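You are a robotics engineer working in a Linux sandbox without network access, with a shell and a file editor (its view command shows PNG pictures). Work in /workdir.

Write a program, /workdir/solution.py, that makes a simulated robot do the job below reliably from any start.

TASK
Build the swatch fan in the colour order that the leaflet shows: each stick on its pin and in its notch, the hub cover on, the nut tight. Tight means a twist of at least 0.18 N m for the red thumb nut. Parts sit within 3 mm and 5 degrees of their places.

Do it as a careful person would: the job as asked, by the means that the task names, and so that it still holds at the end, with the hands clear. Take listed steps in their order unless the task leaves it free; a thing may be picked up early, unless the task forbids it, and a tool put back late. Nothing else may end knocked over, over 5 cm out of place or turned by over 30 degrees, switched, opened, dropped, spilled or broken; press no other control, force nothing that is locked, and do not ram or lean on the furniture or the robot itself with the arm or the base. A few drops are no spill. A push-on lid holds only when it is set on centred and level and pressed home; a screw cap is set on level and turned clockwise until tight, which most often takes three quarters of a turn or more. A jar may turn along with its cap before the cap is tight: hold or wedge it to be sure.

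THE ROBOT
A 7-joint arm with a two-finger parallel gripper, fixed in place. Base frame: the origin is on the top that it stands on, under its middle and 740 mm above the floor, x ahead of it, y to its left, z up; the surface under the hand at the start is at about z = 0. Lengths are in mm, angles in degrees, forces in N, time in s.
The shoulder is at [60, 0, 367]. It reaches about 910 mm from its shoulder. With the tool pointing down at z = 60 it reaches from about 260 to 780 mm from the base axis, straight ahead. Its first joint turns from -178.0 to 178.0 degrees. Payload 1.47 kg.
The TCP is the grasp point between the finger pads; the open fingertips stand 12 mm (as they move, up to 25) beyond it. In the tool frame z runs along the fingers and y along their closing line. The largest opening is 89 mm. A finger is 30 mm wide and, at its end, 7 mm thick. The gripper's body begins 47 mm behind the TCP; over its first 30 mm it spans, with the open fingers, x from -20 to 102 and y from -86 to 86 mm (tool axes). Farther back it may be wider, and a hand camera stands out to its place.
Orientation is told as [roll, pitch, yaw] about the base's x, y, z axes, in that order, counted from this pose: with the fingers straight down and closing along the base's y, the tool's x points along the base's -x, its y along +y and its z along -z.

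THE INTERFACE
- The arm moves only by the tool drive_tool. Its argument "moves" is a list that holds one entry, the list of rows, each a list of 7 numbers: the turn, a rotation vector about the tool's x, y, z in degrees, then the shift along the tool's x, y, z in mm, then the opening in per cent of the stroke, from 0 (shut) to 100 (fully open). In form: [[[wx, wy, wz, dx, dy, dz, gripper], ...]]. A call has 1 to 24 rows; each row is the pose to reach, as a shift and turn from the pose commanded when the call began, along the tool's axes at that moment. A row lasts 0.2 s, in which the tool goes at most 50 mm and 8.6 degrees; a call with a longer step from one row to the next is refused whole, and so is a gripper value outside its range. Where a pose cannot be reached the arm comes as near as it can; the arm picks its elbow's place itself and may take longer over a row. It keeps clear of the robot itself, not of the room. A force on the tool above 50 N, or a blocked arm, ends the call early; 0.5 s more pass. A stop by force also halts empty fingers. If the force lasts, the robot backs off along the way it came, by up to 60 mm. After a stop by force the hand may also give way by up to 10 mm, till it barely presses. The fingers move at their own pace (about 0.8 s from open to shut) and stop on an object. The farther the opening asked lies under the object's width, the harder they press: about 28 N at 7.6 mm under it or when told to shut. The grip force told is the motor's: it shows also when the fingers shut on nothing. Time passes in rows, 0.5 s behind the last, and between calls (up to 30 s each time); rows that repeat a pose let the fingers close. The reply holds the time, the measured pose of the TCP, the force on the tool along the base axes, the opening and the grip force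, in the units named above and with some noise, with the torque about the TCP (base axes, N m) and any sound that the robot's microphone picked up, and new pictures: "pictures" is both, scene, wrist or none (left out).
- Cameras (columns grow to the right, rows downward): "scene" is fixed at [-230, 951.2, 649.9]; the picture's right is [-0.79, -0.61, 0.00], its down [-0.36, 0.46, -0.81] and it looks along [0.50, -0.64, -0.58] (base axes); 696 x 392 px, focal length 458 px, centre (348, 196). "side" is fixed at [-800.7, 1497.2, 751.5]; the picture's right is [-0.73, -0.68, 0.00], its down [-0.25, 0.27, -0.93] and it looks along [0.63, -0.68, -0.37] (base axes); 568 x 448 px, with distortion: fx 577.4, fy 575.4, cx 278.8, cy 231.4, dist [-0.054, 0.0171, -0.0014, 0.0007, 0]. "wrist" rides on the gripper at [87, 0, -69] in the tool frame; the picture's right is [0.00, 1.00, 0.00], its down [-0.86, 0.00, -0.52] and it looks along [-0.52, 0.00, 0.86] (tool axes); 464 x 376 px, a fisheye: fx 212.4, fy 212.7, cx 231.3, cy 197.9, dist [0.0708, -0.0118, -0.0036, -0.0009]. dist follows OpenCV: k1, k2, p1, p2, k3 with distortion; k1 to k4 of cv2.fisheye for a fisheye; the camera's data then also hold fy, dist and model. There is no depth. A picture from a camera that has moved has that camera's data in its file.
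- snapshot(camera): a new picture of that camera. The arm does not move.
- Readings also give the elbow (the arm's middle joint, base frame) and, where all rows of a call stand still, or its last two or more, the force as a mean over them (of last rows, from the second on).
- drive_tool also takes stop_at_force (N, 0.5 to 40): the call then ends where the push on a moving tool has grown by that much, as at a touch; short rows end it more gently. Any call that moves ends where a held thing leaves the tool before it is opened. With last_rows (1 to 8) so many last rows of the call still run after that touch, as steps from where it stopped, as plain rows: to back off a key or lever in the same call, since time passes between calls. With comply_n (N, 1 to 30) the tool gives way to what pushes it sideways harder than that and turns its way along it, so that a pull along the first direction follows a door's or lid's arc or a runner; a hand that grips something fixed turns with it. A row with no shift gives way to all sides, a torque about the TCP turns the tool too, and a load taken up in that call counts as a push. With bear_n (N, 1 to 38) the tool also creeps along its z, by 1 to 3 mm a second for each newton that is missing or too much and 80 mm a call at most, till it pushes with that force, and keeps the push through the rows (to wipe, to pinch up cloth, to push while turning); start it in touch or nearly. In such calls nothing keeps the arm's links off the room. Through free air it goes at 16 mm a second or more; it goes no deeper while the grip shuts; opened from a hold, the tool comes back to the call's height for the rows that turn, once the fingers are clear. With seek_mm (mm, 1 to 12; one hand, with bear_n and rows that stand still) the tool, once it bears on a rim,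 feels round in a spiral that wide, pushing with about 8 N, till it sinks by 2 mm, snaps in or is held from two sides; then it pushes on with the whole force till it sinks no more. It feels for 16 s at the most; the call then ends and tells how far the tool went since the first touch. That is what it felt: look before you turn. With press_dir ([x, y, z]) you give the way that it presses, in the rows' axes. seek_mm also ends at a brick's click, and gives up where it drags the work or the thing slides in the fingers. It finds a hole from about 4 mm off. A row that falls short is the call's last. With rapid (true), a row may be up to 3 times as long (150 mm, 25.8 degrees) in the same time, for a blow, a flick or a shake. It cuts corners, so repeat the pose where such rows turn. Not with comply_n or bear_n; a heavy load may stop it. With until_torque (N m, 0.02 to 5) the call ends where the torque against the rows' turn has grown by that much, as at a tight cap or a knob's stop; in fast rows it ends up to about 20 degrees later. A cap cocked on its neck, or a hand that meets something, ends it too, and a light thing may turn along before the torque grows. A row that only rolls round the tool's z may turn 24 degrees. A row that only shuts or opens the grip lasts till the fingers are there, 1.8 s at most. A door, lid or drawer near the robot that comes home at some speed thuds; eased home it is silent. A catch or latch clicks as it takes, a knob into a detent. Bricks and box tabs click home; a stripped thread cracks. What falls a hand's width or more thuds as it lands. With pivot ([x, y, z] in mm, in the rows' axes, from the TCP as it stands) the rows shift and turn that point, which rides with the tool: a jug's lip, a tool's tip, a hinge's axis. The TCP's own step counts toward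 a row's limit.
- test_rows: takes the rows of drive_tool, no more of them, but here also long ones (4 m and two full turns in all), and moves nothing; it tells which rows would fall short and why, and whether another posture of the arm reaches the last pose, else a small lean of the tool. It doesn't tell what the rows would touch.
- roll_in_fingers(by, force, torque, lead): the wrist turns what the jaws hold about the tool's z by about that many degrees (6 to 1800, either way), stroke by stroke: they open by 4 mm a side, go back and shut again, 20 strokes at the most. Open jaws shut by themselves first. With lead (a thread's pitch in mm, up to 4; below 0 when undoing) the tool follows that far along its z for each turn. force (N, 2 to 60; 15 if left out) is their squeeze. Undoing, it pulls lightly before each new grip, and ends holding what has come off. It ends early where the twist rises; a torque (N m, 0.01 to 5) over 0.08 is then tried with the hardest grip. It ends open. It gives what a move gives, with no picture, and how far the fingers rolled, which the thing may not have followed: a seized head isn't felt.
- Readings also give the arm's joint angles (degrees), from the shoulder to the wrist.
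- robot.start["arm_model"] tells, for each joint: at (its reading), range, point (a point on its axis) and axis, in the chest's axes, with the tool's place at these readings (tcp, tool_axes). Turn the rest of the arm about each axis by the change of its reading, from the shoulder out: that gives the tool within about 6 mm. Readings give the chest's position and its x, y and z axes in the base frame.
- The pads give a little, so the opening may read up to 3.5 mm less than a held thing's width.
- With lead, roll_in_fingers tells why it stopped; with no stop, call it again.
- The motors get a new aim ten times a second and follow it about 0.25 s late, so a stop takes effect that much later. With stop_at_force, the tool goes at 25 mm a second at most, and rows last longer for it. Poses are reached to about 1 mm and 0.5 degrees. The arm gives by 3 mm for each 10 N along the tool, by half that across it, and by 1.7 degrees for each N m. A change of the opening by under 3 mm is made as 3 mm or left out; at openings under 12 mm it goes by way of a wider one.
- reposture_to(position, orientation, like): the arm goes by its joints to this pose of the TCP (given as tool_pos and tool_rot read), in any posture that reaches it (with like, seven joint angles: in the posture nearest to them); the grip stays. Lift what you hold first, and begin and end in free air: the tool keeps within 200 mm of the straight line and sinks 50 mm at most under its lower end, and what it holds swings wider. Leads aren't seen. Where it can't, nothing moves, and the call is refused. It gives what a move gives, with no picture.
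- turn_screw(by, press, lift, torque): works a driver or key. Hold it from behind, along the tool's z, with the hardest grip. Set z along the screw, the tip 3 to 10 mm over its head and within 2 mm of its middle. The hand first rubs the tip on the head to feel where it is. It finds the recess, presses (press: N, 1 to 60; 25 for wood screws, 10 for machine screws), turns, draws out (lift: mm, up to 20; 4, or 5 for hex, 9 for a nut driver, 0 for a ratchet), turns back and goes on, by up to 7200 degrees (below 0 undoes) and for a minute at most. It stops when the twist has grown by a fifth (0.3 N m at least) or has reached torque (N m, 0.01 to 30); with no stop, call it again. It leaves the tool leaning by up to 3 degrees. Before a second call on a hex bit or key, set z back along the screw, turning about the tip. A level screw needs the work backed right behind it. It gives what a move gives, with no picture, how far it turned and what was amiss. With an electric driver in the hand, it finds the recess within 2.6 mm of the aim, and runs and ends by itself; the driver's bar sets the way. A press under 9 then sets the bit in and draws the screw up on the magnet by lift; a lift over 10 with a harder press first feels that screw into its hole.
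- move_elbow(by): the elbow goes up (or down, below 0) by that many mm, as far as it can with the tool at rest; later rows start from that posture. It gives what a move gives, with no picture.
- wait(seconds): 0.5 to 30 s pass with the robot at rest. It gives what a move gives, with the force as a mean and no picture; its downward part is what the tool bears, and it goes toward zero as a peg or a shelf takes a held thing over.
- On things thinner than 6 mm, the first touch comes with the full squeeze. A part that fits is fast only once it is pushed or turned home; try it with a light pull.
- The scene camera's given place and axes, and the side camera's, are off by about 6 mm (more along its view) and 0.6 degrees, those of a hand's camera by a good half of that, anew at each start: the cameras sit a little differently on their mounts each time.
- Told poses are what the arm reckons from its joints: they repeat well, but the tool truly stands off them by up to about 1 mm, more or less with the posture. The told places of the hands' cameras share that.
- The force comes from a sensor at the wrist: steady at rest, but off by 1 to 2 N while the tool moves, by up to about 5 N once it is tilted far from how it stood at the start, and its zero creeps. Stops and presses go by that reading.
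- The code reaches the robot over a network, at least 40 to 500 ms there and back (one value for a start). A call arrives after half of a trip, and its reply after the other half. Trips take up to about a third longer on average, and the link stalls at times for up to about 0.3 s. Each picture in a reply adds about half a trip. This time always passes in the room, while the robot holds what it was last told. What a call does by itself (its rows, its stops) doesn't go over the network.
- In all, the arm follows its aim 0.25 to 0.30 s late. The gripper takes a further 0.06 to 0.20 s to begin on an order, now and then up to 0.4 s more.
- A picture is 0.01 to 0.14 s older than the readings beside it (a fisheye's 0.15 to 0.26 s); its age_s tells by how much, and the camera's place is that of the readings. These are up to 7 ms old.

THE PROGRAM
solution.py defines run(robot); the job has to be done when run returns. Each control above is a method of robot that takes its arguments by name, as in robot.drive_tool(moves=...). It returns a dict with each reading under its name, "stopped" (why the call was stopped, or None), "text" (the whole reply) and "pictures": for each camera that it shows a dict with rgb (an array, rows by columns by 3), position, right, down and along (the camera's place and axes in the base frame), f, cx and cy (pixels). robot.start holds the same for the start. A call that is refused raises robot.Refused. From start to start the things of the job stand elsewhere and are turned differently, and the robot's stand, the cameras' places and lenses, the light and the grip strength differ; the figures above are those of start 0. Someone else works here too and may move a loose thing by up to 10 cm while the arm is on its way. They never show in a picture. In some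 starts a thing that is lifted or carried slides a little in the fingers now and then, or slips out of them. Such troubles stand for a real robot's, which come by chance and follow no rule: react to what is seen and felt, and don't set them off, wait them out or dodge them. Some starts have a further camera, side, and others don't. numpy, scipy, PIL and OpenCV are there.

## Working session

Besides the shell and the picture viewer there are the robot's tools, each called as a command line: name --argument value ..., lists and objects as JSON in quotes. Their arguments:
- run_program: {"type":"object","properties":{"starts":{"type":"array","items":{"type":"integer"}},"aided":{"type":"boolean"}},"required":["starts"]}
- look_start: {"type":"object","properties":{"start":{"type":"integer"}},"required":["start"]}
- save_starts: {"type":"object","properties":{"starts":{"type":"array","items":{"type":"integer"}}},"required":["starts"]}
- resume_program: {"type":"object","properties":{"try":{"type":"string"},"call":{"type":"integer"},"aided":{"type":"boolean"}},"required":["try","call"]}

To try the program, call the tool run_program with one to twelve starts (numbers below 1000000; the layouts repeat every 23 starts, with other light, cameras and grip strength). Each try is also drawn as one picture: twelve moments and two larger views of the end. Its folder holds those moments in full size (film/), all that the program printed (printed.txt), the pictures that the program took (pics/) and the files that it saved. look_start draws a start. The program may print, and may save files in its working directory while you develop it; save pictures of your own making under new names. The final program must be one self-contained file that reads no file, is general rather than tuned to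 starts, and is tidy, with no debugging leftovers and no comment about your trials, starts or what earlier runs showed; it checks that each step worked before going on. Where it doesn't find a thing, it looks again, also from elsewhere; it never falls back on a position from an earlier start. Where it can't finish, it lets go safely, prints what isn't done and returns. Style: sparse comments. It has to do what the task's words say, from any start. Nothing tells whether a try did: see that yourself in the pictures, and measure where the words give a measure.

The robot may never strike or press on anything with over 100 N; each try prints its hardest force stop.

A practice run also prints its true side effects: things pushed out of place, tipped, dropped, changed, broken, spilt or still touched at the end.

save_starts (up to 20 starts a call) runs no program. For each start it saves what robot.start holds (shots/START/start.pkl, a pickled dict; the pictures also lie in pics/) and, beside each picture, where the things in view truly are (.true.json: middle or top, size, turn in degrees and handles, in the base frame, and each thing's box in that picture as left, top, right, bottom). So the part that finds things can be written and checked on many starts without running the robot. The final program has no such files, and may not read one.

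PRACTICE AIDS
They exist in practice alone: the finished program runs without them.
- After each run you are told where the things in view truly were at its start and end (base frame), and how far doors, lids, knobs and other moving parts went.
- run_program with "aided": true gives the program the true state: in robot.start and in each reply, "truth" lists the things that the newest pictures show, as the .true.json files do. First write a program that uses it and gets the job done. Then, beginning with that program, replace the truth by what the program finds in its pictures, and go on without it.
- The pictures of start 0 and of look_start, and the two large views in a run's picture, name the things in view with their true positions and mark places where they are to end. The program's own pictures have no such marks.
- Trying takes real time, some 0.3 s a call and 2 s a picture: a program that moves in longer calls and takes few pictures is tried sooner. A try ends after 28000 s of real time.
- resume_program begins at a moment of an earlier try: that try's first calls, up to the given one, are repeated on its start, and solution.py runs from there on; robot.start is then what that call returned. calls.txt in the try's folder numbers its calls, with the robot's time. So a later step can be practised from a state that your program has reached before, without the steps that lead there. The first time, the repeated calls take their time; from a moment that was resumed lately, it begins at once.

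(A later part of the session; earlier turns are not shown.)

run_program --starts '[1,3,4,5,7,10,11,13]' --aided true

```text
start 1: the program ran to its end; ended at 579 s after 279 calls; force stops 0; side effects: none; picture: runs/021_start1/film.png
truly, at the start (base frame, mm): swatch stand middle [216.0, 356.0, 27.0], turned -176.0 degrees; blue swatch stick middle [330.0, 672.0, 17.0], turned -1.0 degrees; red swatch stick middle [329.0, 638.0, 17.0], turned -1.0 degrees; black swatch stick middle [329.0, 604.0, 17.0], turned -1.0 degrees; yellow swatch stick middle [328.0, 570.0, 17.0], turned -1.0 degrees; pink swatch stick middle [328.0, 536.0, 17.0], turned -1.0 degrees; hub cover middle [210.0, 605.0, 12.0], turned -91.0 degrees; green swatch stick middle [327.0, 145.0, 17.0], turned 2.0 degrees; brown swatch stick middle [328.0, 112.0, 17.0], turned 2.0 degrees; orange swatch stick middle [329.0, 78.0, 17.0], turned 2.0 degrees; purple swatch stick middle [330.0, 44.0, 17.0], turned 2.0 degrees; teal swatch stick middle [331.0, 10.0, 17.0], turned 2.0 degrees; red thumb nut middle [319.0, 207.0, 7.0], turned 154.0 degrees; swatch fan leaflet middle [576.0, 212.0, 133.0], turned -90.0 degrees; grey swatch tray middle [285.0, 76.0, 9.0], turned -88.0 degrees
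truly, at the end (base frame, mm): swatch stand middle [215.0, 356.0, 27.0], turned -175.0 degrees; blue swatch stick middle [205.0, 290.0, 25.0], turned -94.0 degrees; red swatch stick middle [314.0, 383.0, 25.0], turned -4.0 degrees; black swatch stick middle [114.0, 367.0, 25.0], turned -166.0 degrees; yellow swatch stick middle [290.0, 326.0, 25.0], turned -40.0 degrees; pink swatch stick middle [147.0, 314.0, 25.0], turned -131.0 degrees; hub cover middle [213.0, 390.0, 34.0], turned -92.0 degrees; green swatch stick middle [266.0, 304.0, 25.0], turned -58.0 degrees; brown swatch stick middle [126.0, 338.0, 25.0], turned -149.0 degrees; orange swatch stick middle [306.0, 353.0, 25.0], turned -22.0 degrees; purple swatch stick middle [175.0, 297.0, 25.0], turned -112.0 degrees; teal swatch stick middle [237.0, 292.0, 25.0], turned -76.0 degrees; red thumb nut middle [213.0, 391.0, 55.0], turned 72.0 degrees; white swatch tray middle [285.0, 605.0, 9.0], turned -91.0 degrees; grey swatch tray middle [285.0, 77.0, 9.0], turned -88.0 degrees; swatch fan leaflet middle [576.0, 212.0, 133.0], turned -90.0 degrees
!! t=559.1 tighten: quick end
The fan is built and the nut is tight.

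start 3: the program ran to its end; ended at 578 s after 278 calls; force stops 0; side effects: none; picture: runs/021_start3/film.png
truly, at the start (base frame, mm): swatch stand middle [404.0, -199.0, 27.0], turned 70.0 degrees; blue swatch stick middle [742.0, -341.0, 17.0], turned -90.0 degrees; red swatch stick middle [708.0, -341.0, 17.0], turned -90.0 degrees; black swatch stick middle [674.0, -341.0, 17.0], turned -90.0 degrees; yellow swatch stick middle [640.0, -341.0, 17.0], turned -90.0 degrees; pink swatch stick middle [606.0, -340.0, 17.0], turned -90.0 degrees; hub cover middle [674.0, -222.0, 12.0], turned 180.0 degrees; green swatch stick middle [209.0, -325.0, 17.0], turned -95.0 degrees; brown swatch stick middle [175.0, -322.0, 17.0], turned -95.0 degrees; orange swatch stick middle [141.0, -319.0, 17.0], turned -95.0 degrees; purple swatch stick middle [107.0, -316.0, 17.0], turned -95.0 degrees; teal swatch stick middle [73.0, -313.0, 17.0], turned -95.0 degrees; red thumb nut middle [167.0, -226.0, 11.0], turned -113.0 degrees; grey swatch tray middle [145.0, -276.0, 9.0], turned 175.0 degrees; swatch fan leaflet middle [334.0, -529.0, 133.0], turned 179.0 degrees; white swatch tray middle [674.0, -297.0, 9.0], turned 180.0 degrees
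truly, at the end (base frame, mm): swatch stand middle [404.0, -199.0, 27.0], turned 70.0 degrees; blue swatch stick middle [348.0, -161.0, 25.0], turned 151.0 degrees; red swatch stick middle [388.0, -300.0, 25.0], turned -119.0 degrees; black swatch stick middle [456.0, -111.0, 25.0], turned 79.0 degrees; yellow swatch stick middle [345.0, -254.0, 25.0], turned -155.0 degrees; pink swatch stick middle [394.0, -119.0, 25.0], turned 115.0 degrees; hub cover middle [438.0, -211.0, 34.0], turned 160.0 degrees; green swatch stick middle [337.0, -224.0, 25.0], turned -173.0 degrees; brown swatch stick middle [424.0, -110.0, 25.0], turned 97.0 degrees; orange swatch stick middle [363.0, -281.0, 25.0], turned -137.0 degrees; purple swatch stick middle [368.0, -137.0, 25.0], turned 133.0 degrees; teal swatch stick middle [337.0, -191.0, 25.0], turned 169.0 degrees; red thumb nut middle [437.0, -211.0, 55.0], turned -176.0 degrees; white swatch tray middle [674.0, -297.0, 9.0], turned 180.0 degrees; swatch fan leaflet middle [334.0, -529.0, 133.0], turned 179.0 degrees; grey swatch tray middle [145.0, -276.0, 9.0], turned 175.0 degrees
!! t=558.1 tighten: quick end
The fan is built and the nut is tight.

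start 4: the program ran to its end; ended at 532 s after 294 calls; force stops 0; side effects: none; picture: runs/021_start4/film.png
truly, at the start (base frame, mm): swatch stand middle [272.0, 373.0, 27.0], turned 1.0 degrees; blue swatch stick middle [317.0, 731.0, 17.0], turned -3.0 degrees; red swatch stick middle [315.0, 697.0, 17.0], turned -3.0 degrees; black swatch stick middle [314.0, 663.0, 17.0], turned -3.0 degrees; yellow swatch stick middle [312.0, 629.0, 17.0], turned -3.0 degrees; pink swatch stick middle [311.0, 595.0, 17.0], turned -3.0 degrees; hub cover middle [196.0, 668.0, 12.0], turned -93.0 degrees; green swatch stick middle [320.0, 191.0, 17.0], turned 7.0 degrees; brown swatch stick middle [324.0, 157.0, 17.0], turned 7.0 degrees; orange swatch stick middle [328.0, 123.0, 17.0], turned 7.0 degrees; purple swatch stick middle [331.0, 89.0, 17.0], turned 7.0 degrees; teal swatch stick middle [335.0, 55.0, 17.0], turned 7.0 degrees; red thumb nut middle [242.0, 59.0, 11.0], turned 4.0 degrees; white swatch tray middle [270.0, 665.0, 9.0], turned -93.0 degrees
truly, at the end (base frame, mm): swatch stand middle [272.0, 373.0, 27.0], turned 2.0 degrees; blue swatch stick middle [286.0, 440.0, 25.0], turned 83.0 degrees; red swatch stick middle [173.0, 351.0, 25.0], turned 173.0 degrees; black swatch stick middle [373.0, 358.0, 25.0], turned 11.0 degrees; yellow swatch stick middle [199.0, 408.0, 25.0], turned 137.0 degrees; pink swatch stick middle [343.0, 413.0, 25.0], turned 47.0 degrees; hub cover middle [274.0, 339.0, 34.0], turned 81.0 degrees; green swatch stick middle [225.0, 428.0, 25.0], turned 118.0 degrees; brown swatch stick middle [362.0, 388.0, 25.0], turned 29.0 degrees; orange swatch stick middle [182.0, 382.0, 25.0], turned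 155.0 degrees; purple swatch stick middle [317.0, 430.0, 25.0], turned 65.0 degrees; teal swatch stick middle [254.0, 438.0, 25.0], turned 101.0 degrees; red thumb nut middle [273.0, 339.0, 55.0], turned -57.0 degrees; grey swatch tray middle [284.0, 118.0, 9.0], turned -83.0 degrees; swatch fan leaflet middle [542.0, 185.0, 133.0], turned -91.0 degrees; white swatch tray middle [270.0, 665.0, 9.0], turned -92.0 degrees
!! t=276.8 install: the blue stick would not go down
!! t=286.6 install: the blue stick would not go down
!! t=516.2 tighten: quick end
The fan is built and the nut is tight.

start 5: the program ran to its end; ended at 689 s after 343 calls; force stops 0; side effects: none; picture: runs/021_start5/film.png
truly, at the start (base frame, mm): swatch stand middle [256.0, 405.0, 27.0], turned 26.0 degrees; blue swatch stick middle [328.0, 732.0, 17.0], turned -2.0 degrees; red swatch stick middle [327.0, 698.0, 17.0], turned -2.0 degrees; black swatch stick middle [326.0, 664.0, 17.0], turned -2.0 degrees; yellow swatch stick middle [324.0, 630.0, 17.0], turned -2.0 degrees; pink swatch stick middle [323.0, 596.0, 17.0], turned -2.0 degrees; hub cover middle [207.0, 669.0, 12.0], turned -92.0 degrees; green swatch stick middle [339.0, 212.0, 17.0], turned -2.0 degrees; brown swatch stick middle [338.0, 178.0, 17.0], turned -2.0 degrees; orange swatch stick middle [337.0, 144.0, 17.0], turned -2.0 degrees; purple swatch stick middle [335.0, 110.0, 17.0], turned -2.0 degrees; teal swatch stick middle [334.0, 76.0, 17.0], turned -2.0 degrees; red thumb nut middle [244.0, 177.0, 11.0], turned -101.0 degrees; grey swatch tray middle [293.0, 146.0, 9.0], turned -92.0 degrees
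truly, at the end (base frame, mm): swatch stand middle [255.0, 405.0, 27.0], turned 26.0 degrees; blue swatch stick middle [241.0, 470.0, 25.0], turned 107.0 degrees; red swatch stick middle [174.0, 344.0, 25.0], turned -163.0 degrees; black swatch stick middle [353.0, 431.0, 25.0], turned 35.0 degrees; yellow swatch stick middle [175.0, 406.0, 25.0], turned 161.0 degrees; pink swatch stick middle [303.0, 469.0, 25.0], turned 71.0 degrees; hub cover middle [271.0, 374.0, 34.0], turned 107.0 degrees; green swatch stick middle [190.0, 434.0, 25.0], turned 143.0 degrees; brown swatch stick middle [332.0, 454.0, 25.0], turned 52.0 degrees; orange swatch stick middle [169.0, 375.0, 25.0], turned 179.0 degrees; purple swatch stick middle [272.0, 475.0, 25.0], turned 89.0 degrees; teal swatch stick middle [212.0, 456.0, 25.0], turned 125.0 degrees; red thumb nut middle [270.0, 373.0, 55.0], turned 175.0 degrees; grey swatch tray middle [293.0, 146.0, 9.0], turned -92.0 degrees; swatch fan leaflet middle [570.0, 335.0, 133.0], turned -90.0 degrees; white swatch tray middle [282.0, 666.0, 9.0], turned -92.0 degrees
!! t=112.4 install: the red stick would not go down
!! t=125.5 install: the red stick would not go down
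!! t=212.8 install: the yellow stick would not go down
!! t=343.2 install: the blue stick would not go down
!! t=354.8 install: the blue stick would not go down
!! t=384.1 install: the blue stick is not in its seat
!! t=671.4 tighten: quick end
The fan is built and the nut is tight.

start 7: the program ran to its end; ended at 530 s after 283 calls; force stops 0; side effects: none; picture: runs/021_start7/film.png
truly, at the start (base frame, mm): swatch stand middle [473.0, 153.0, 27.0], turned 147.0 degrees; blue swatch stick middle [747.0, 357.0, 17.0], turned -41.0 degrees; red swatch stick middle [724.0, 332.0, 17.0], turned -41.0 degrees; black swatch stick middle [702.0, 306.0, 17.0], turned -41.0 degrees; yellow swatch stick middle [679.0, 281.0, 17.0], turned -41.0 degrees; pink swatch stick middle [657.0, 255.0, 17.0], turned -41.0 degrees; hub cover middle [613.0, 385.0, 12.0], turned -131.0 degrees; green swatch stick middle [366.0, 6.0, 17.0], turned -46.0 degrees; brown swatch stick middle [341.0, -18.0, 17.0], turned -46.0 degrees; orange swatch stick middle [317.0, -42.0, 17.0], turned -46.0 degrees; purple swatch stick middle [293.0, -66.0, 17.0], turned -46.0 degrees; teal swatch stick middle [269.0, -89.0, 17.0], turned -46.0 degrees; red thumb nut middle [264.0, 84.0, 11.0], turned 113.0 degrees; swatch fan leaflet middle [595.0, -151.0, 133.0], turned -137.0 degrees; grey swatch tray middle [287.0, -11.0, 9.0], turned -136.0 degrees
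truly, at the end (base frame, mm): swatch stand middle [474.0, 153.0, 27.0], turned 147.0 degrees; blue swatch stick middle [425.0, 107.0, 25.0], turned -132.0 degrees; red swatch stick middle [568.0, 114.0, 25.0], turned -42.0 degrees; black swatch stick middle [400.0, 223.0, 25.0], turned 156.0 degrees; yellow swatch stick middle [513.0, 83.0, 25.0], turned -78.0 degrees; pink swatch stick middle [394.0, 161.0, 25.0], turned -168.0 degrees; hub cover middle [493.0, 183.0, 34.0], turned -128.0 degrees; green swatch stick middle [482.0, 82.0, 25.0], turned -96.0 degrees; brown swatch stick middle [392.0, 193.0, 25.0], turned 174.0 degrees; orange swatch stick middle [544.0, 95.0, 25.0], turned -60.0 degrees; purple swatch stick middle [405.0, 131.0, 25.0], turned -150.0 degrees; teal swatch stick middle [451.0, 90.0, 25.0], turned -114.0 degrees; red thumb nut middle [493.0, 182.0, 55.0], turned 13.0 degrees; white swatch tray middle [669.0, 335.0, 9.0], turned -131.0 degrees; grey swatch tray middle [287.0, -11.0, 9.0], turned -136.0 degrees; swatch fan leaflet middle [595.0, -151.0, 133.0], turned -137.0 degrees
!! t=298.6 install: the purple stick would not go down
!! t=511.1 tighten: quick end
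The fan is built and the nut is tight.

start 10: the program ran to its end; ended at 478 s after 281 calls; force stops 0; side effects: none; picture: runs/021_start10/film.png
truly, at the start (base frame, mm): swatch stand middle [269.0, 335.0, 27.0], turned -159.0 degrees; blue swatch stick middle [316.0, 684.0, 17.0], turned 7.0 degrees; red swatch stick middle [321.0, 651.0, 17.0], turned 7.0 degrees; black swatch stick middle [325.0, 617.0, 17.0], turned 7.0 degrees; yellow swatch stick middle [329.0, 583.0, 17.0], turned 7.0 degrees; pink swatch stick middle [334.0, 550.0, 17.0], turned 7.0 degrees; hub cover middle [208.0, 602.0, 12.0], turned -83.0 degrees; green swatch stick middle [333.0, 156.0, 17.0], turned 0.0 degrees; brown swatch stick middle [333.0, 122.0, 17.0], turned 0.0 degrees; orange swatch stick middle [333.0, 88.0, 17.0], turned 0.0 degrees; purple swatch stick middle [333.0, 54.0, 17.0], turned 0.0 degrees; teal swatch stick middle [333.0, 20.0, 17.0], turned 0.0 degrees; red thumb nut middle [210.0, 35.0, 11.0], turned 28.0 degrees; white swatch tray middle [282.0, 611.0, 9.0], turned -83.0 degrees
truly, at the end (base frame, mm): swatch stand middle [269.0, 335.0, 27.0], turned -158.0 degrees; blue swatch stick middle [279.0, 269.0, 25.0], turned -77.0 degrees; red swatch stick middle [355.0, 390.0, 25.0], turned 13.0 degrees; black swatch stick middle [169.0, 316.0, 25.0], turned -149.0 degrees; yellow swatch stick middle [349.0, 327.0, 25.0], turned -24.0 degrees; pink swatch stick middle [217.0, 274.0, 25.0], turned -113.0 degrees; hub cover middle [257.0, 368.0, 34.0], turned -68.0 degrees; green swatch stick middle [333.0, 301.0, 25.0], turned -41.0 degrees; brown swatch stick middle [190.0, 291.0, 25.0], turned -131.0 degrees; orange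 swatch stick middle [357.0, 358.0, 25.0], turned -5.0 degrees; purple swatch stick middle [247.0, 266.0, 25.0], turned -95.0 degrees; teal swatch stick middle [308.0, 280.0, 25.0], turned -59.0 degrees; red thumb nut middle [257.0, 367.0, 55.0], turned -25.0 degrees; white swatch tray middle [282.0, 611.0, 9.0], turned -82.0 degrees; grey swatch tray middle [290.0, 88.0, 9.0], turned -90.0 degrees; swatch fan leaflet middle [574.0, 181.0, 133.0], turned -88.0 degrees
!! t=461.4 tighten: quick end
The fan is built and the nut is tight.

start 11: the program ran to its end; ended at 332 s after 142 calls; force stops 0; side effects: none; picture: runs/021_start11/film.png
truly, at the start (base frame, mm): swatch stand middle [399.0, -319.0, 27.0], turned 178.0 degrees; blue swatch stick middle [734.0, -316.0, 17.0], turned -90.0 degrees; red swatch stick middle [700.0, -316.0, 17.0], turned -90.0 degrees; black swatch stick middle [666.0, -316.0, 17.0], turned -90.0 degrees; yellow swatch stick middle [632.0, -316.0, 17.0], turned -90.0 degrees; pink swatch stick middle [598.0, -316.0, 17.0], turned -90.0 degrees; hub cover middle [667.0, -198.0, 12.0], turned 180.0 degrees; green swatch stick middle [194.0, -327.0, 17.0], turned -90.0 degrees; brown swatch stick middle [160.0, -326.0, 17.0], turned -90.0 degrees; orange swatch stick middle [126.0, -326.0, 17.0], turned -90.0 degrees; purple swatch stick middle [92.0, -326.0, 17.0], turned -90.0 degrees; teal swatch stick middle [58.0, -326.0, 17.0], turned -90.0 degrees; red thumb nut middle [70.0, -205.0, 11.0], turned 168.0 degrees; swatch fan leaflet middle [225.0, -551.0, 133.0], turned 173.0 degrees; grey swatch tray middle [126.0, -283.0, 9.0], turned 180.0 degrees
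truly, at the end (base frame, mm): swatch stand middle [399.0, -319.0, 27.0], turned 178.0 degrees; blue swatch stick middle [734.0, -316.0, 17.0], turned -90.0 degrees; red swatch stick middle [500.0, -303.0, 25.0], turned -11.0 degrees; black swatch stick middle [666.0, -316.0, 17.0], turned -90.0 degrees; yellow swatch stick middle [470.0, -358.0, 25.0], turned -46.0 degrees; pink swatch stick middle [598.0, -316.0, 17.0], turned -90.0 degrees; hub cover middle [666.0, -198.0, 12.0], turned 180.0 degrees; green swatch stick middle [443.0, -376.0, 25.0], turned -64.0 degrees; brown swatch stick middle [160.0, -326.0, 17.0], turned -90.0 degrees; orange swatch stick middle [489.0, -333.0, 25.0], turned -28.0 degrees; purple swatch stick middle [92.0, -326.0, 17.0], turned -90.0 degrees; teal swatch stick middle [57.0, -326.0, 17.0], turned -90.0 degrees; red thumb nut middle [70.0, -205.0, 11.0], turned 168.0 degrees; grey swatch tray middle [126.0, -283.0, 9.0], turned 180.0 degrees; swatch fan leaflet middle [225.0, -551.0, 133.0], turned 173.0 degrees
!! t=254.6 travel: a place is out of reach
!! t=280.5 travel: it found no way there; nothing moved
!! t=280.5 travel: it found no way there; nothing moved
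!! t=280.5 travel: it found no way there; nothing moved
!! t=313.0 travel: it found no way there; nothing moved
!! t=313.0 travel: it found no way there; nothing moved
!! t=313.0 travel: it found no way there; nothing moved
!! t=313.0 travel: it found no way there; nothing moved
Stopped because it found no way there; nothing moved. Not done: the teal stick is not in place; the blue stick is not in place; the purple stick is not in place; the pink stick is not in place; the brown stick is not in place; the black stick is not in place; the hub cover is not in place; the thumb nut is not in place; the nut is not tight.

start 13: the program ran to its end; ended at 513 s after 278 calls; force stops 0; side effects: none; picture: runs/021_start13/film.png
truly, at the start (base frame, mm): swatch stand middle [343.0, -249.0, 27.0], turned -94.0 degrees; blue swatch stick middle [697.0, -328.0, 17.0], turned -89.0 degrees; red swatch stick middle [663.0, -329.0, 17.0], turned -89.0 degrees; black swatch stick middle [629.0, -330.0, 17.0], turned -89.0 degrees; yellow swatch stick middle [595.0, -330.0, 17.0], turned -89.0 degrees; pink swatch stick middle [561.0, -331.0, 17.0], turned -89.0 degrees; hub cover middle [626.0, -211.0, 12.0], turned -179.0 degrees; green swatch stick middle [143.0, -303.0, 17.0], turned -74.0 degrees; brown swatch stick middle [111.0, -313.0, 17.0], turned -74.0 degrees; orange swatch stick middle [78.0, -323.0, 17.0], turned -74.0 degrees; purple swatch stick middle [46.0, -332.0, 17.0], turned -74.0 degrees; teal swatch stick middle [13.0, -342.0, 17.0], turned -74.0 degrees; red thumb nut middle [5.0, -231.0, 11.0], turned 31.0 degrees; white swatch tray middle [628.0, -286.0, 9.0], turned -179.0 degrees; swatch fan leaflet middle [282.0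, -549.0, 133.0], turned -179.0 degrees
truly, at the end (base frame, mm): swatch stand middle [343.0, -248.0, 27.0], turned -94.0 degrees; blue swatch stick middle [407.0, -268.0, 25.0], turned -13.0 degrees; red swatch stick middle [331.0, -147.0, 25.0], turned 77.0 degrees; black swatch stick middle [316.0, -347.0, 25.0], turned -86.0 degrees; yellow swatch stick middle [385.0, -179.0, 25.0], turned 41.0 degrees; pink swatch stick middle [375.0, -322.0, 25.0], turned -49.0 degrees; hub cover middle [308.0, -246.0, 34.0], turned -4.0 degrees; green swatch stick middle [402.0, -206.0, 25.0], turned 23.0 degrees; brown swatch stick middle [348.0, -339.0, 25.0], turned -67.0 degrees; orange swatch stick middle [360.0, -159.0, 25.0], turned 59.0 degrees; purple swatch stick middle [395.0, -298.0, 25.0], turned -31.0 degrees; teal swatch stick middle [409.0, -237.0, 25.0], turned 5.0 degrees; red thumb nut middle [308.0, -246.0, 55.0], turned -10.0 degrees; grey swatch tray middle [66.0, -281.0, 9.0], turned -164.0 degrees; swatch fan leaflet middle [282.0, -549.0, 133.0], turned -179.0 degrees; white swatch tray middle [628.0, -286.0, 9.0], turned -179.0 degrees
!! t=497.5 tighten: quick end
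The fan is built and the nut is tight.
```

```bash
cd /workdir && awk '$1>238' runs/021_start11/trace.txt | grep -v 'sits' | cut -c1-260 | head -50
```

```text
 241.7 c96 p31 fit size_up 0.94 [0.8, 0.0, 1.0, 0.0, 1.0, 0.0]
 241.7 c96 p31 spot_stand [399.4, -284.9, -0.1, -0.2, 0.1, 178.8] 1.00
 245.7 c98 p31 lower -0.6 F=[0.5, 0.2, 0.5]
 247.5 c99 p31 grip 17.0 -> 16.5 G=0.1 F=[-0.8, -0.2, -0.1]
 250.9 c101 p32 spot_stand [399.6, -284.9, 0.1, -0.1, 0.0, 178.8] 1.00
 254.6 c103 p32 install ===== green stick
 254.6 c103 p32 !! travel Trouble a place is out of reach [436.5, -364.6, 108.6, 1.0, -0.8, -64.3] [-46.0, 29.7, 1.6, 116.5, 0.5, 33.3, -160.6] [[57.7, -368.5, 92.0, -0.0, -0.0, -90.0]]
 260.4 c104 p32 travel [400.0, -265.0, 138.0] lean 0 [-37, 13, -1, 137, 1, 30, 53]
 261.8 c105 p33 spot_stand [399.6, -283.7, -0.3, 0.1, -0.1, 178.8] 0.96
 261.8 c105 p33 inspect 4 seated
 261.8 c105 p33 recover done
 265.6 c106 p33 travel [57.0, -369.0, 92.0] lean 0 [-67, 14, -21, 150, 15, 18, 169]
 267.0 c107 p34 spot teal stick [57.2, -268.8, 13.9, 0.0, -0.0, -90.0]
 270.5 c109 p35 fit pick 1.00 [-0.1, 0.3, 0.2, 0.4, 0.0, -0.0]
 275.9 c111 p35 grip 0 -> 10.9 G=27.9 F=[0.1, 0.4, 0.1]
 280.5 c113 p35 pick teal stick held [-42.7, -0.0, -19.7, 0.1, -0.2, 0.0]
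 280.5 c113 p35 !! travel Refused it found no way there; nothing moved [57.5, -311.4, 108.4, 26.0, 25.5, -87.5] [-64.3, 22.9, -26.0, 131.2, 10.7, 61.8, 170.9] [[399.6, -283.7, 107.7, 0.1, 0.3, -82.2]]
 280.5 c113 p35 recover done
 280.5 c113 p35 !! travel Refused it found no way there; nothing moved [57.5, -311.4, 108.4, 26.0, 25.5, -87.5] [-64.3, 22.9, -26.0, 131.2, 10.7, 61.8, 170.9] [[399.6, -283.7, 107.7, 0.1, 0.3, -82.2]]
 280.5 c113 p35 recover done
 280.5 c113 p35 !! travel Refused it found no way there; nothing moved [57.5, -311.4, 108.4, 26.0, 25.5, -87.5] [-64.3, 22.9, -26.0, 131.2, 10.7, 61.8, 170.9] [[399.6, -283.7, 107.7, 0.1, 0.3, -82.2]]
 283.4 c114 p35 travel [58.0, -312.0, 108.0] lean 33 [-64, 23, -26, 131, 11, 62, 171]
 289.1 c116 p35 lower 0.1 F=[0.1, 0.3, 0.3]
 290.9 c117 p35 grip 17.0 -> 16.8 G=0.0 F=[0.0, 0.0, 0.0]
 296.6 c120 p35 put_back done
 296.6 c120 p35 recover done
 298.7 c121 p35 travel [57.0, -369.0, 92.0] lean 0 [-69, 13, -19, 150, 14, 18, 170]
 300.0 c122 p36 spot teal stick [56.7, -268.8, 13.2, -0.7, -0.0, -89.6]
 303.5 c124 p37 fit pick 0.99 [0.1, 0.1, 0.9, -0.4, 0.5, 0.0]
 308.7 c126 p37 grip 0 -> 10.9 G=28.1 F=[0.0, -0.1, 0.1]
 313.0 c128 p37 pick teal stick held [-42.9, -0.3, -19.6, -1.2, -0.1, 0.3]
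 313.0 c128 p37 !! travel Refused it found no way there; nothing moved [57.6, -312.1, 108.3, 25.8, 25.1, -87.4] [-66.2, 22.3, -24.1, 131.5, 9.8, 61.2, 171.4] [[399.6, -283.7, 107.7, 1.1, -0.8, -82.5]]
 313.0 c128 p37 recover done
 313.0 c128 p37 !! travel Refused it found no way there; nothing moved [57.6, -312.1, 108.3, 25.8, 25.1, -87.4] [-66.2, 22.3, -24.1, 131.5, 9.8, 61.2, 171.4] [[399.6, -283.7, 107.7, 1.1, -0.8, -82.5]]
 313.0 c128 p37 recover done
 313.0 c128 p37 !! travel Refused it found no way there; nothing moved [57.6, -312.1, 108.3, 25.8, 25.1, -87.4] [-66.2, 22.3, -24.1, 131.5, 9.8, 61.2, 171.4] [[399.6, -283.7, 107.7, 1.1, -0.8, -82.5]]
 313.0 c128 p37 recover done
 313.0 c128 p37 !! travel Refused it found no way there; nothing moved [57.6, -312.1, 108.3, 25.8, 25.1, -87.4] [-66.2, 22.3, -24.1, 131.5, 9.8, 61.2, 171.4] [[399.6, -283.7, 107.7, 1.1, -0.8, -82.5]]
 316.6 c129 p37 travel [57.0, -311.0, 108.0] lean 25 [-66, 17, -25, 138, 11, 52, 171]
 322.2 c131 p37 lower 0.1 F=[-0.1, 0.2, 0.3]
 323.9 c132 p37 grip 17.0 -> 16.8 G=0.0 F=[-0.4, 0.4, -0.2]
 329.6 c135 p37 put_back done
```

```bash
cd /workdir && awk '$1>245 && $1<305' runs/021_start4/trace.txt | cut -c1-170; echo; awk '$1>85 && $1<146' runs/021_start5/trace.txt | cut -c1-170; for r in 1 3 4 5 7 10 13; do grep ' lower ' runs/021_start$r/trace.txt | awk '{printf "%s ",$5}'; echo; done
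```

```text
 245.6 c121 p37 spot_stand [272.8, 339.0, -0.3, -0.0, 0.1, 1.3] 1.00
 245.6 c121 p37 fit sits 1.00 [-0.4, 0.2, 0.0, 0.2, -0.1, 0.1]
 245.6 c121 p37 sits teal stick True
 247.9 c123 p37 install ===== teal stick
 253.8 c124 p37 travel [360.0, 729.0, 93.0] lean 17 [66, 78, 5, 36, -6, 48, -108]
 254.8 c125 p38 spot blue stick [259.9, 734.2, 15.6, 0.5, 1.0, -2.7]
 257.4 c127 p39 fit pick 0.96 [-0.3, 0.1, -1.3, 0.3, -0.8, -0.1]
 260.4 c128 p39 move SHORT [-0.4, 0.4, -0.5, 0.0, 0.0, -0.0] [71.0, 80.0, 1.0, 42.0, -2.0, 43.0, -105.0]
 262.9 c130 p39 grip 0 -> 11.6 G=28.0 F=[0.2, 0.3, 0.0]
 265.3 c132 p39 pick blue stick held [-43.2, 0.3, -18.1, -13.6, 4.3, -0.6]
 270.7 c133 p39 travel [273.0, 338.0, 108.0] lean 14 [52, 15, 1, 140, 28, 31, 126]
 271.7 c134 p40 fit size_up 0.85 [-0.4, -0.7, 1.2, 0.4, 0.4, 0.9]
 271.7 c134 p40 spot_stand [272.8, 338.1, 0.2, 0.1, -0.1, 1.4] 0.81
 274.4 c136 p41 fit size_up 0.97 [-0.6, -0.2, 0.4, 0.1, 0.0, 0.2]
 274.4 c136 p41 spot_stand [272.7, 339.3, -0.3, -0.0, 0.0, 1.3] 0.98
 276.8 c138 p41 lower 5.0 F=[-0.2, 0.3, -0.4]
 276.8 c138 p41 !! install Trouble the blue stick would not go down [288.4, 424.3, 46.1, 13.8, 5.5, 81.8] [56.3, 34.6, 2.4, 122.0, 27.5, 27.2, 131.1] []
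 279.5 c140 p41 recover done
 280.6 c141 p41 travel [272.0, 339.0, 108.0] lean 14 [54, 15, 0, 140, 28, 30, 127]
 281.6 c142 p42 fit size_up 1.00 [-1.0, -0.3, 1.2, 0.2, 0.7, 0.1]
 281.6 c142 p42 spot_stand [272.7, 338.0, -0.1, 0.1, -0.1, 1.3] 0.84
 284.4 c144 p43 fit size_up 0.97 [0.8, -0.1, -0.7, 0.1, -0.5, -0.0]
 284.4 c144 p43 spot_stand [272.9, 339.4, -0.3, -0.0, 0.0, 1.3] 1.00
 286.6 c146 p43 lower 6.4 F=[-0.3, 0.9, -0.4]
 286.6 c146 p43 !! install Trouble the blue stick would not go down [288.0, 425.0, 47.2, 14.3, 4.8, 81.5] [56.6, 34.3, 2.3, 122.5, 29.1, 26.4, 130.1] []
 289.1 c148 p43 recover done
 290.3 c149 p43 travel [273.0, 339.0, 108.0] lean 14 [54, 15, 0, 141, 29, 29, 127]
 291.3 c150 p44 fit size_up 0.95 [-0.8, -0.1, 1.1, 0.1, 0.6, 0.1]
 291.3 c150 p44 spot_stand [272.9, 337.9, 0.1, 0.1, -0.0, 1.4] 0.85
 294.0 c152 p45 fit size_up 1.00 [0.8, 0.5, -1.0, -0.2, -0.7, -0.2]
 294.0 c152 p45 spot_stand [272.7, 339.2, -0.2, -0.0, 0.0, 1.3] 1.00
 296.3 c154 p45 lower 5.9 F=[-0.7, 0.6, -0.6]
 297.7 c155 p45 grip 17.0 -> 17.2 G=0.1 F=[-0.2, 0.8, -0.5]
 300.1 c157 p46 spot_stand [272.7, 339.3, -0.3, -0.1, 0.1, 1.3] 0.90
 300.1 c157 p46 fit sits 1.00 [-1.1, -0.6, 3.5, 0.9, 1.2, 0.1]
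 300.1 c157 p46 sits blue stick False
 301.6 c158 p46 travel [286.0, 445.0, 78.0] lean 0 [64, 31, -1, 121, 1, 28, 160]
 302.6 c159 p47 spot_stand [272.9, 339.3, -0.3, -0.1, 0.1, 1.3] 0.92
 302.6 c159 p47 fit sits 1.00 [0.2, 0.3, 0.9, 0.2, 0.3, -0.2]
 302.6 c159 p47 sits blue stick True
 303.8 c160 p47 install ===== blue stick

  85.8 c29 p13 spot pink stick [265.1, 596.5, 16.7, 1.8, 0.6, -1.4]
  85.8 c29 p13 spot hub cover [207.1, 666.3, 5.9, 1.1, 0.5, 0.0]
  85.8 c29 p13 spot thumb nut [244.8, 186.9, 10.6, 0.2, 0.1, 0.0]
  85.8 c29 p13 survey ===== survey
  88.9 c30 p13 travel [370.0, 697.0, 92.0] lean 10 [65, 79, 2, 33, -3, 59, -111]
  90.1 c31 p14 spot red stick [270.1, 700.0, 13.8, 0.1, -0.0, -2.0]
  93.2 c33 p15 fit pick 0.98 [-0.1, 0.2, -0.1, 0.2, -0.1, -0.0]
  98.0 c35 p15 grip 0 -> 11.2 G=27.1 F=[0.0, -0.1, 0.4]
 101.0 c37 p15 pick red stick held [-43.4, -0.3, -18.5, -6.9, 2.2, 0.2]
 105.1 c38 p15 travel [271.0, 374.0, 108.0] lean 7 [63, 20, -1, 132, -6, 35, 50]
 106.3 c39 p16 fit size_up 0.83 [-1.1, 0.1, -0.1, 0.1, -0.7, 0.0]
 106.3 c39 p16 spot_stand [270.8, 373.2, -0.0, -0.0, -0.1, 25.9] 0.82
 109.5 c41 p17 fit size_up 1.00 [1.5, -0.4, 0.6, 0.0, 0.7, 0.2]
 109.5 c41 p17 spot_stand [270.2, 374.0, -0.7, -0.0, 0.3, 26.0] 0.97
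 112.4 c43 p17 lower 3.7 F=[-0.2, -0.4, 0.4]
 112.4 c43 p17 !! install Trouble the red stick would not go down [187.8, 351.0, 45.0, -2.3, -10.1, -163.1] [68.7, 24.4, 1.3, 141.3, -6.9, 21.4, 59.8] []
 115.2 c45 p17 recover done
 117.3 c46 p17 travel [269.0, 374.0, 108.0] lean 7 [61, 20, 0, 132, -6, 35, 50]
 119.3 c47 p18 fit size_up 0.92 [-0.4, 0.2, 0.0, -0.0, 0.2, -0.0]
 119.3 c47 p18 spot_stand [271.3, 373.3, -0.0, -0.0, -0.1, 25.8] 0.85
 122.5 c49 p19 fit size_up 1.00 [0.2, 0.2, -0.1, 0.1, 0.0, -0.0]
 122.5 c49 p19 spot_stand [270.4, 373.8, -0.9, -0.1, 0.3, 26.0] 0.99
 125.5 c51 p19 lower 3.3 F=[0.0, -0.2, 0.3]
 125.5 c51 p19 !! install Trouble the red stick would not go down [187.5, 351.3, 44.6, -2.0, -10.3, -163.2] [68.5, 24.5, 1.5, 141.2, -7.7, 21.5, 60.9] []
 128.3 c53 p19 recover done
 130.4 c54 p19 travel [270.0, 374.0, 108.0] lean 7 [61, 20, 1, 131, -6, 36, 50]
 132.4 c55 p20 fit size_up 0.94 [-0.0, -0.1, 0.0, 0.0, -0.0, 0.0]
 132.4 c55 p20 spot_stand [271.1, 373.4, -0.2, -0.1, -0.1, 25.8] 0.85
 135.6 c57 p21 fit size_up 1.00 [0.1, -0.3, -0.2, 0.2, -0.1, 0.0]
 135.6 c57 p21 spot_stand [270.2, 374.0, -0.8, -0.1, 0.3, 26.0] 0.96
 139.1 c59 p21 lower 0.5 F=[-0.2, -0.4, 0.9]
 140.7 c60 p21 grip 17.0 -> 16.8 G=0.0 F=[-0.2, -0.1, 0.4]
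 143.4 c62 p22 spot_stand [270.4, 373.6, -0.6, -0.1, 0.2, 26.0] 1.00
 143.4 c62 p22 fit sits 0.96 [-0.7, -0.4, 1.5, 0.1, 0.5, -0.1]
 143.4 c62 p22 sits red stick True
0.3 0.0 0.7 0.3 0.3 0.0 0.0 2.5 0.7 0.7 -3.4 0.5 0.6 
-0.6 -0.1 2.6 0.0 -0.3 0.7 2.8 2.2 -0.3 0.2 -3.9 0.2 0.2 
0.6 0.6 0.2 0.5 -0.1 5.0 6.4 5.9 0.9 0.3 0.1 1.1 -4.1 0.3 0.3 
3.7 3.3 0.5 -0.3 3.1 0.5 -0.3 -0.2 5.0 5.4 6.0 0.4 0.1 0.6 0.1 0.0 -2.7 0.4 0.6 
1.2 0.8 -0.4 1.9 1.0 0.5 3.1 0.8 0.2 0.5 0.3 -4.4 0.5 0.6 
-0.2 0.7 0.2 2.1 0.4 0.8 0.2 0.5 0.4 0.6 -3.7 0.3 6.5 
1.1 0.9 0.5 0.0 0.3 0.6 0.5 0.5 1.9 1.2 -2.4 0.1 0.8 
```

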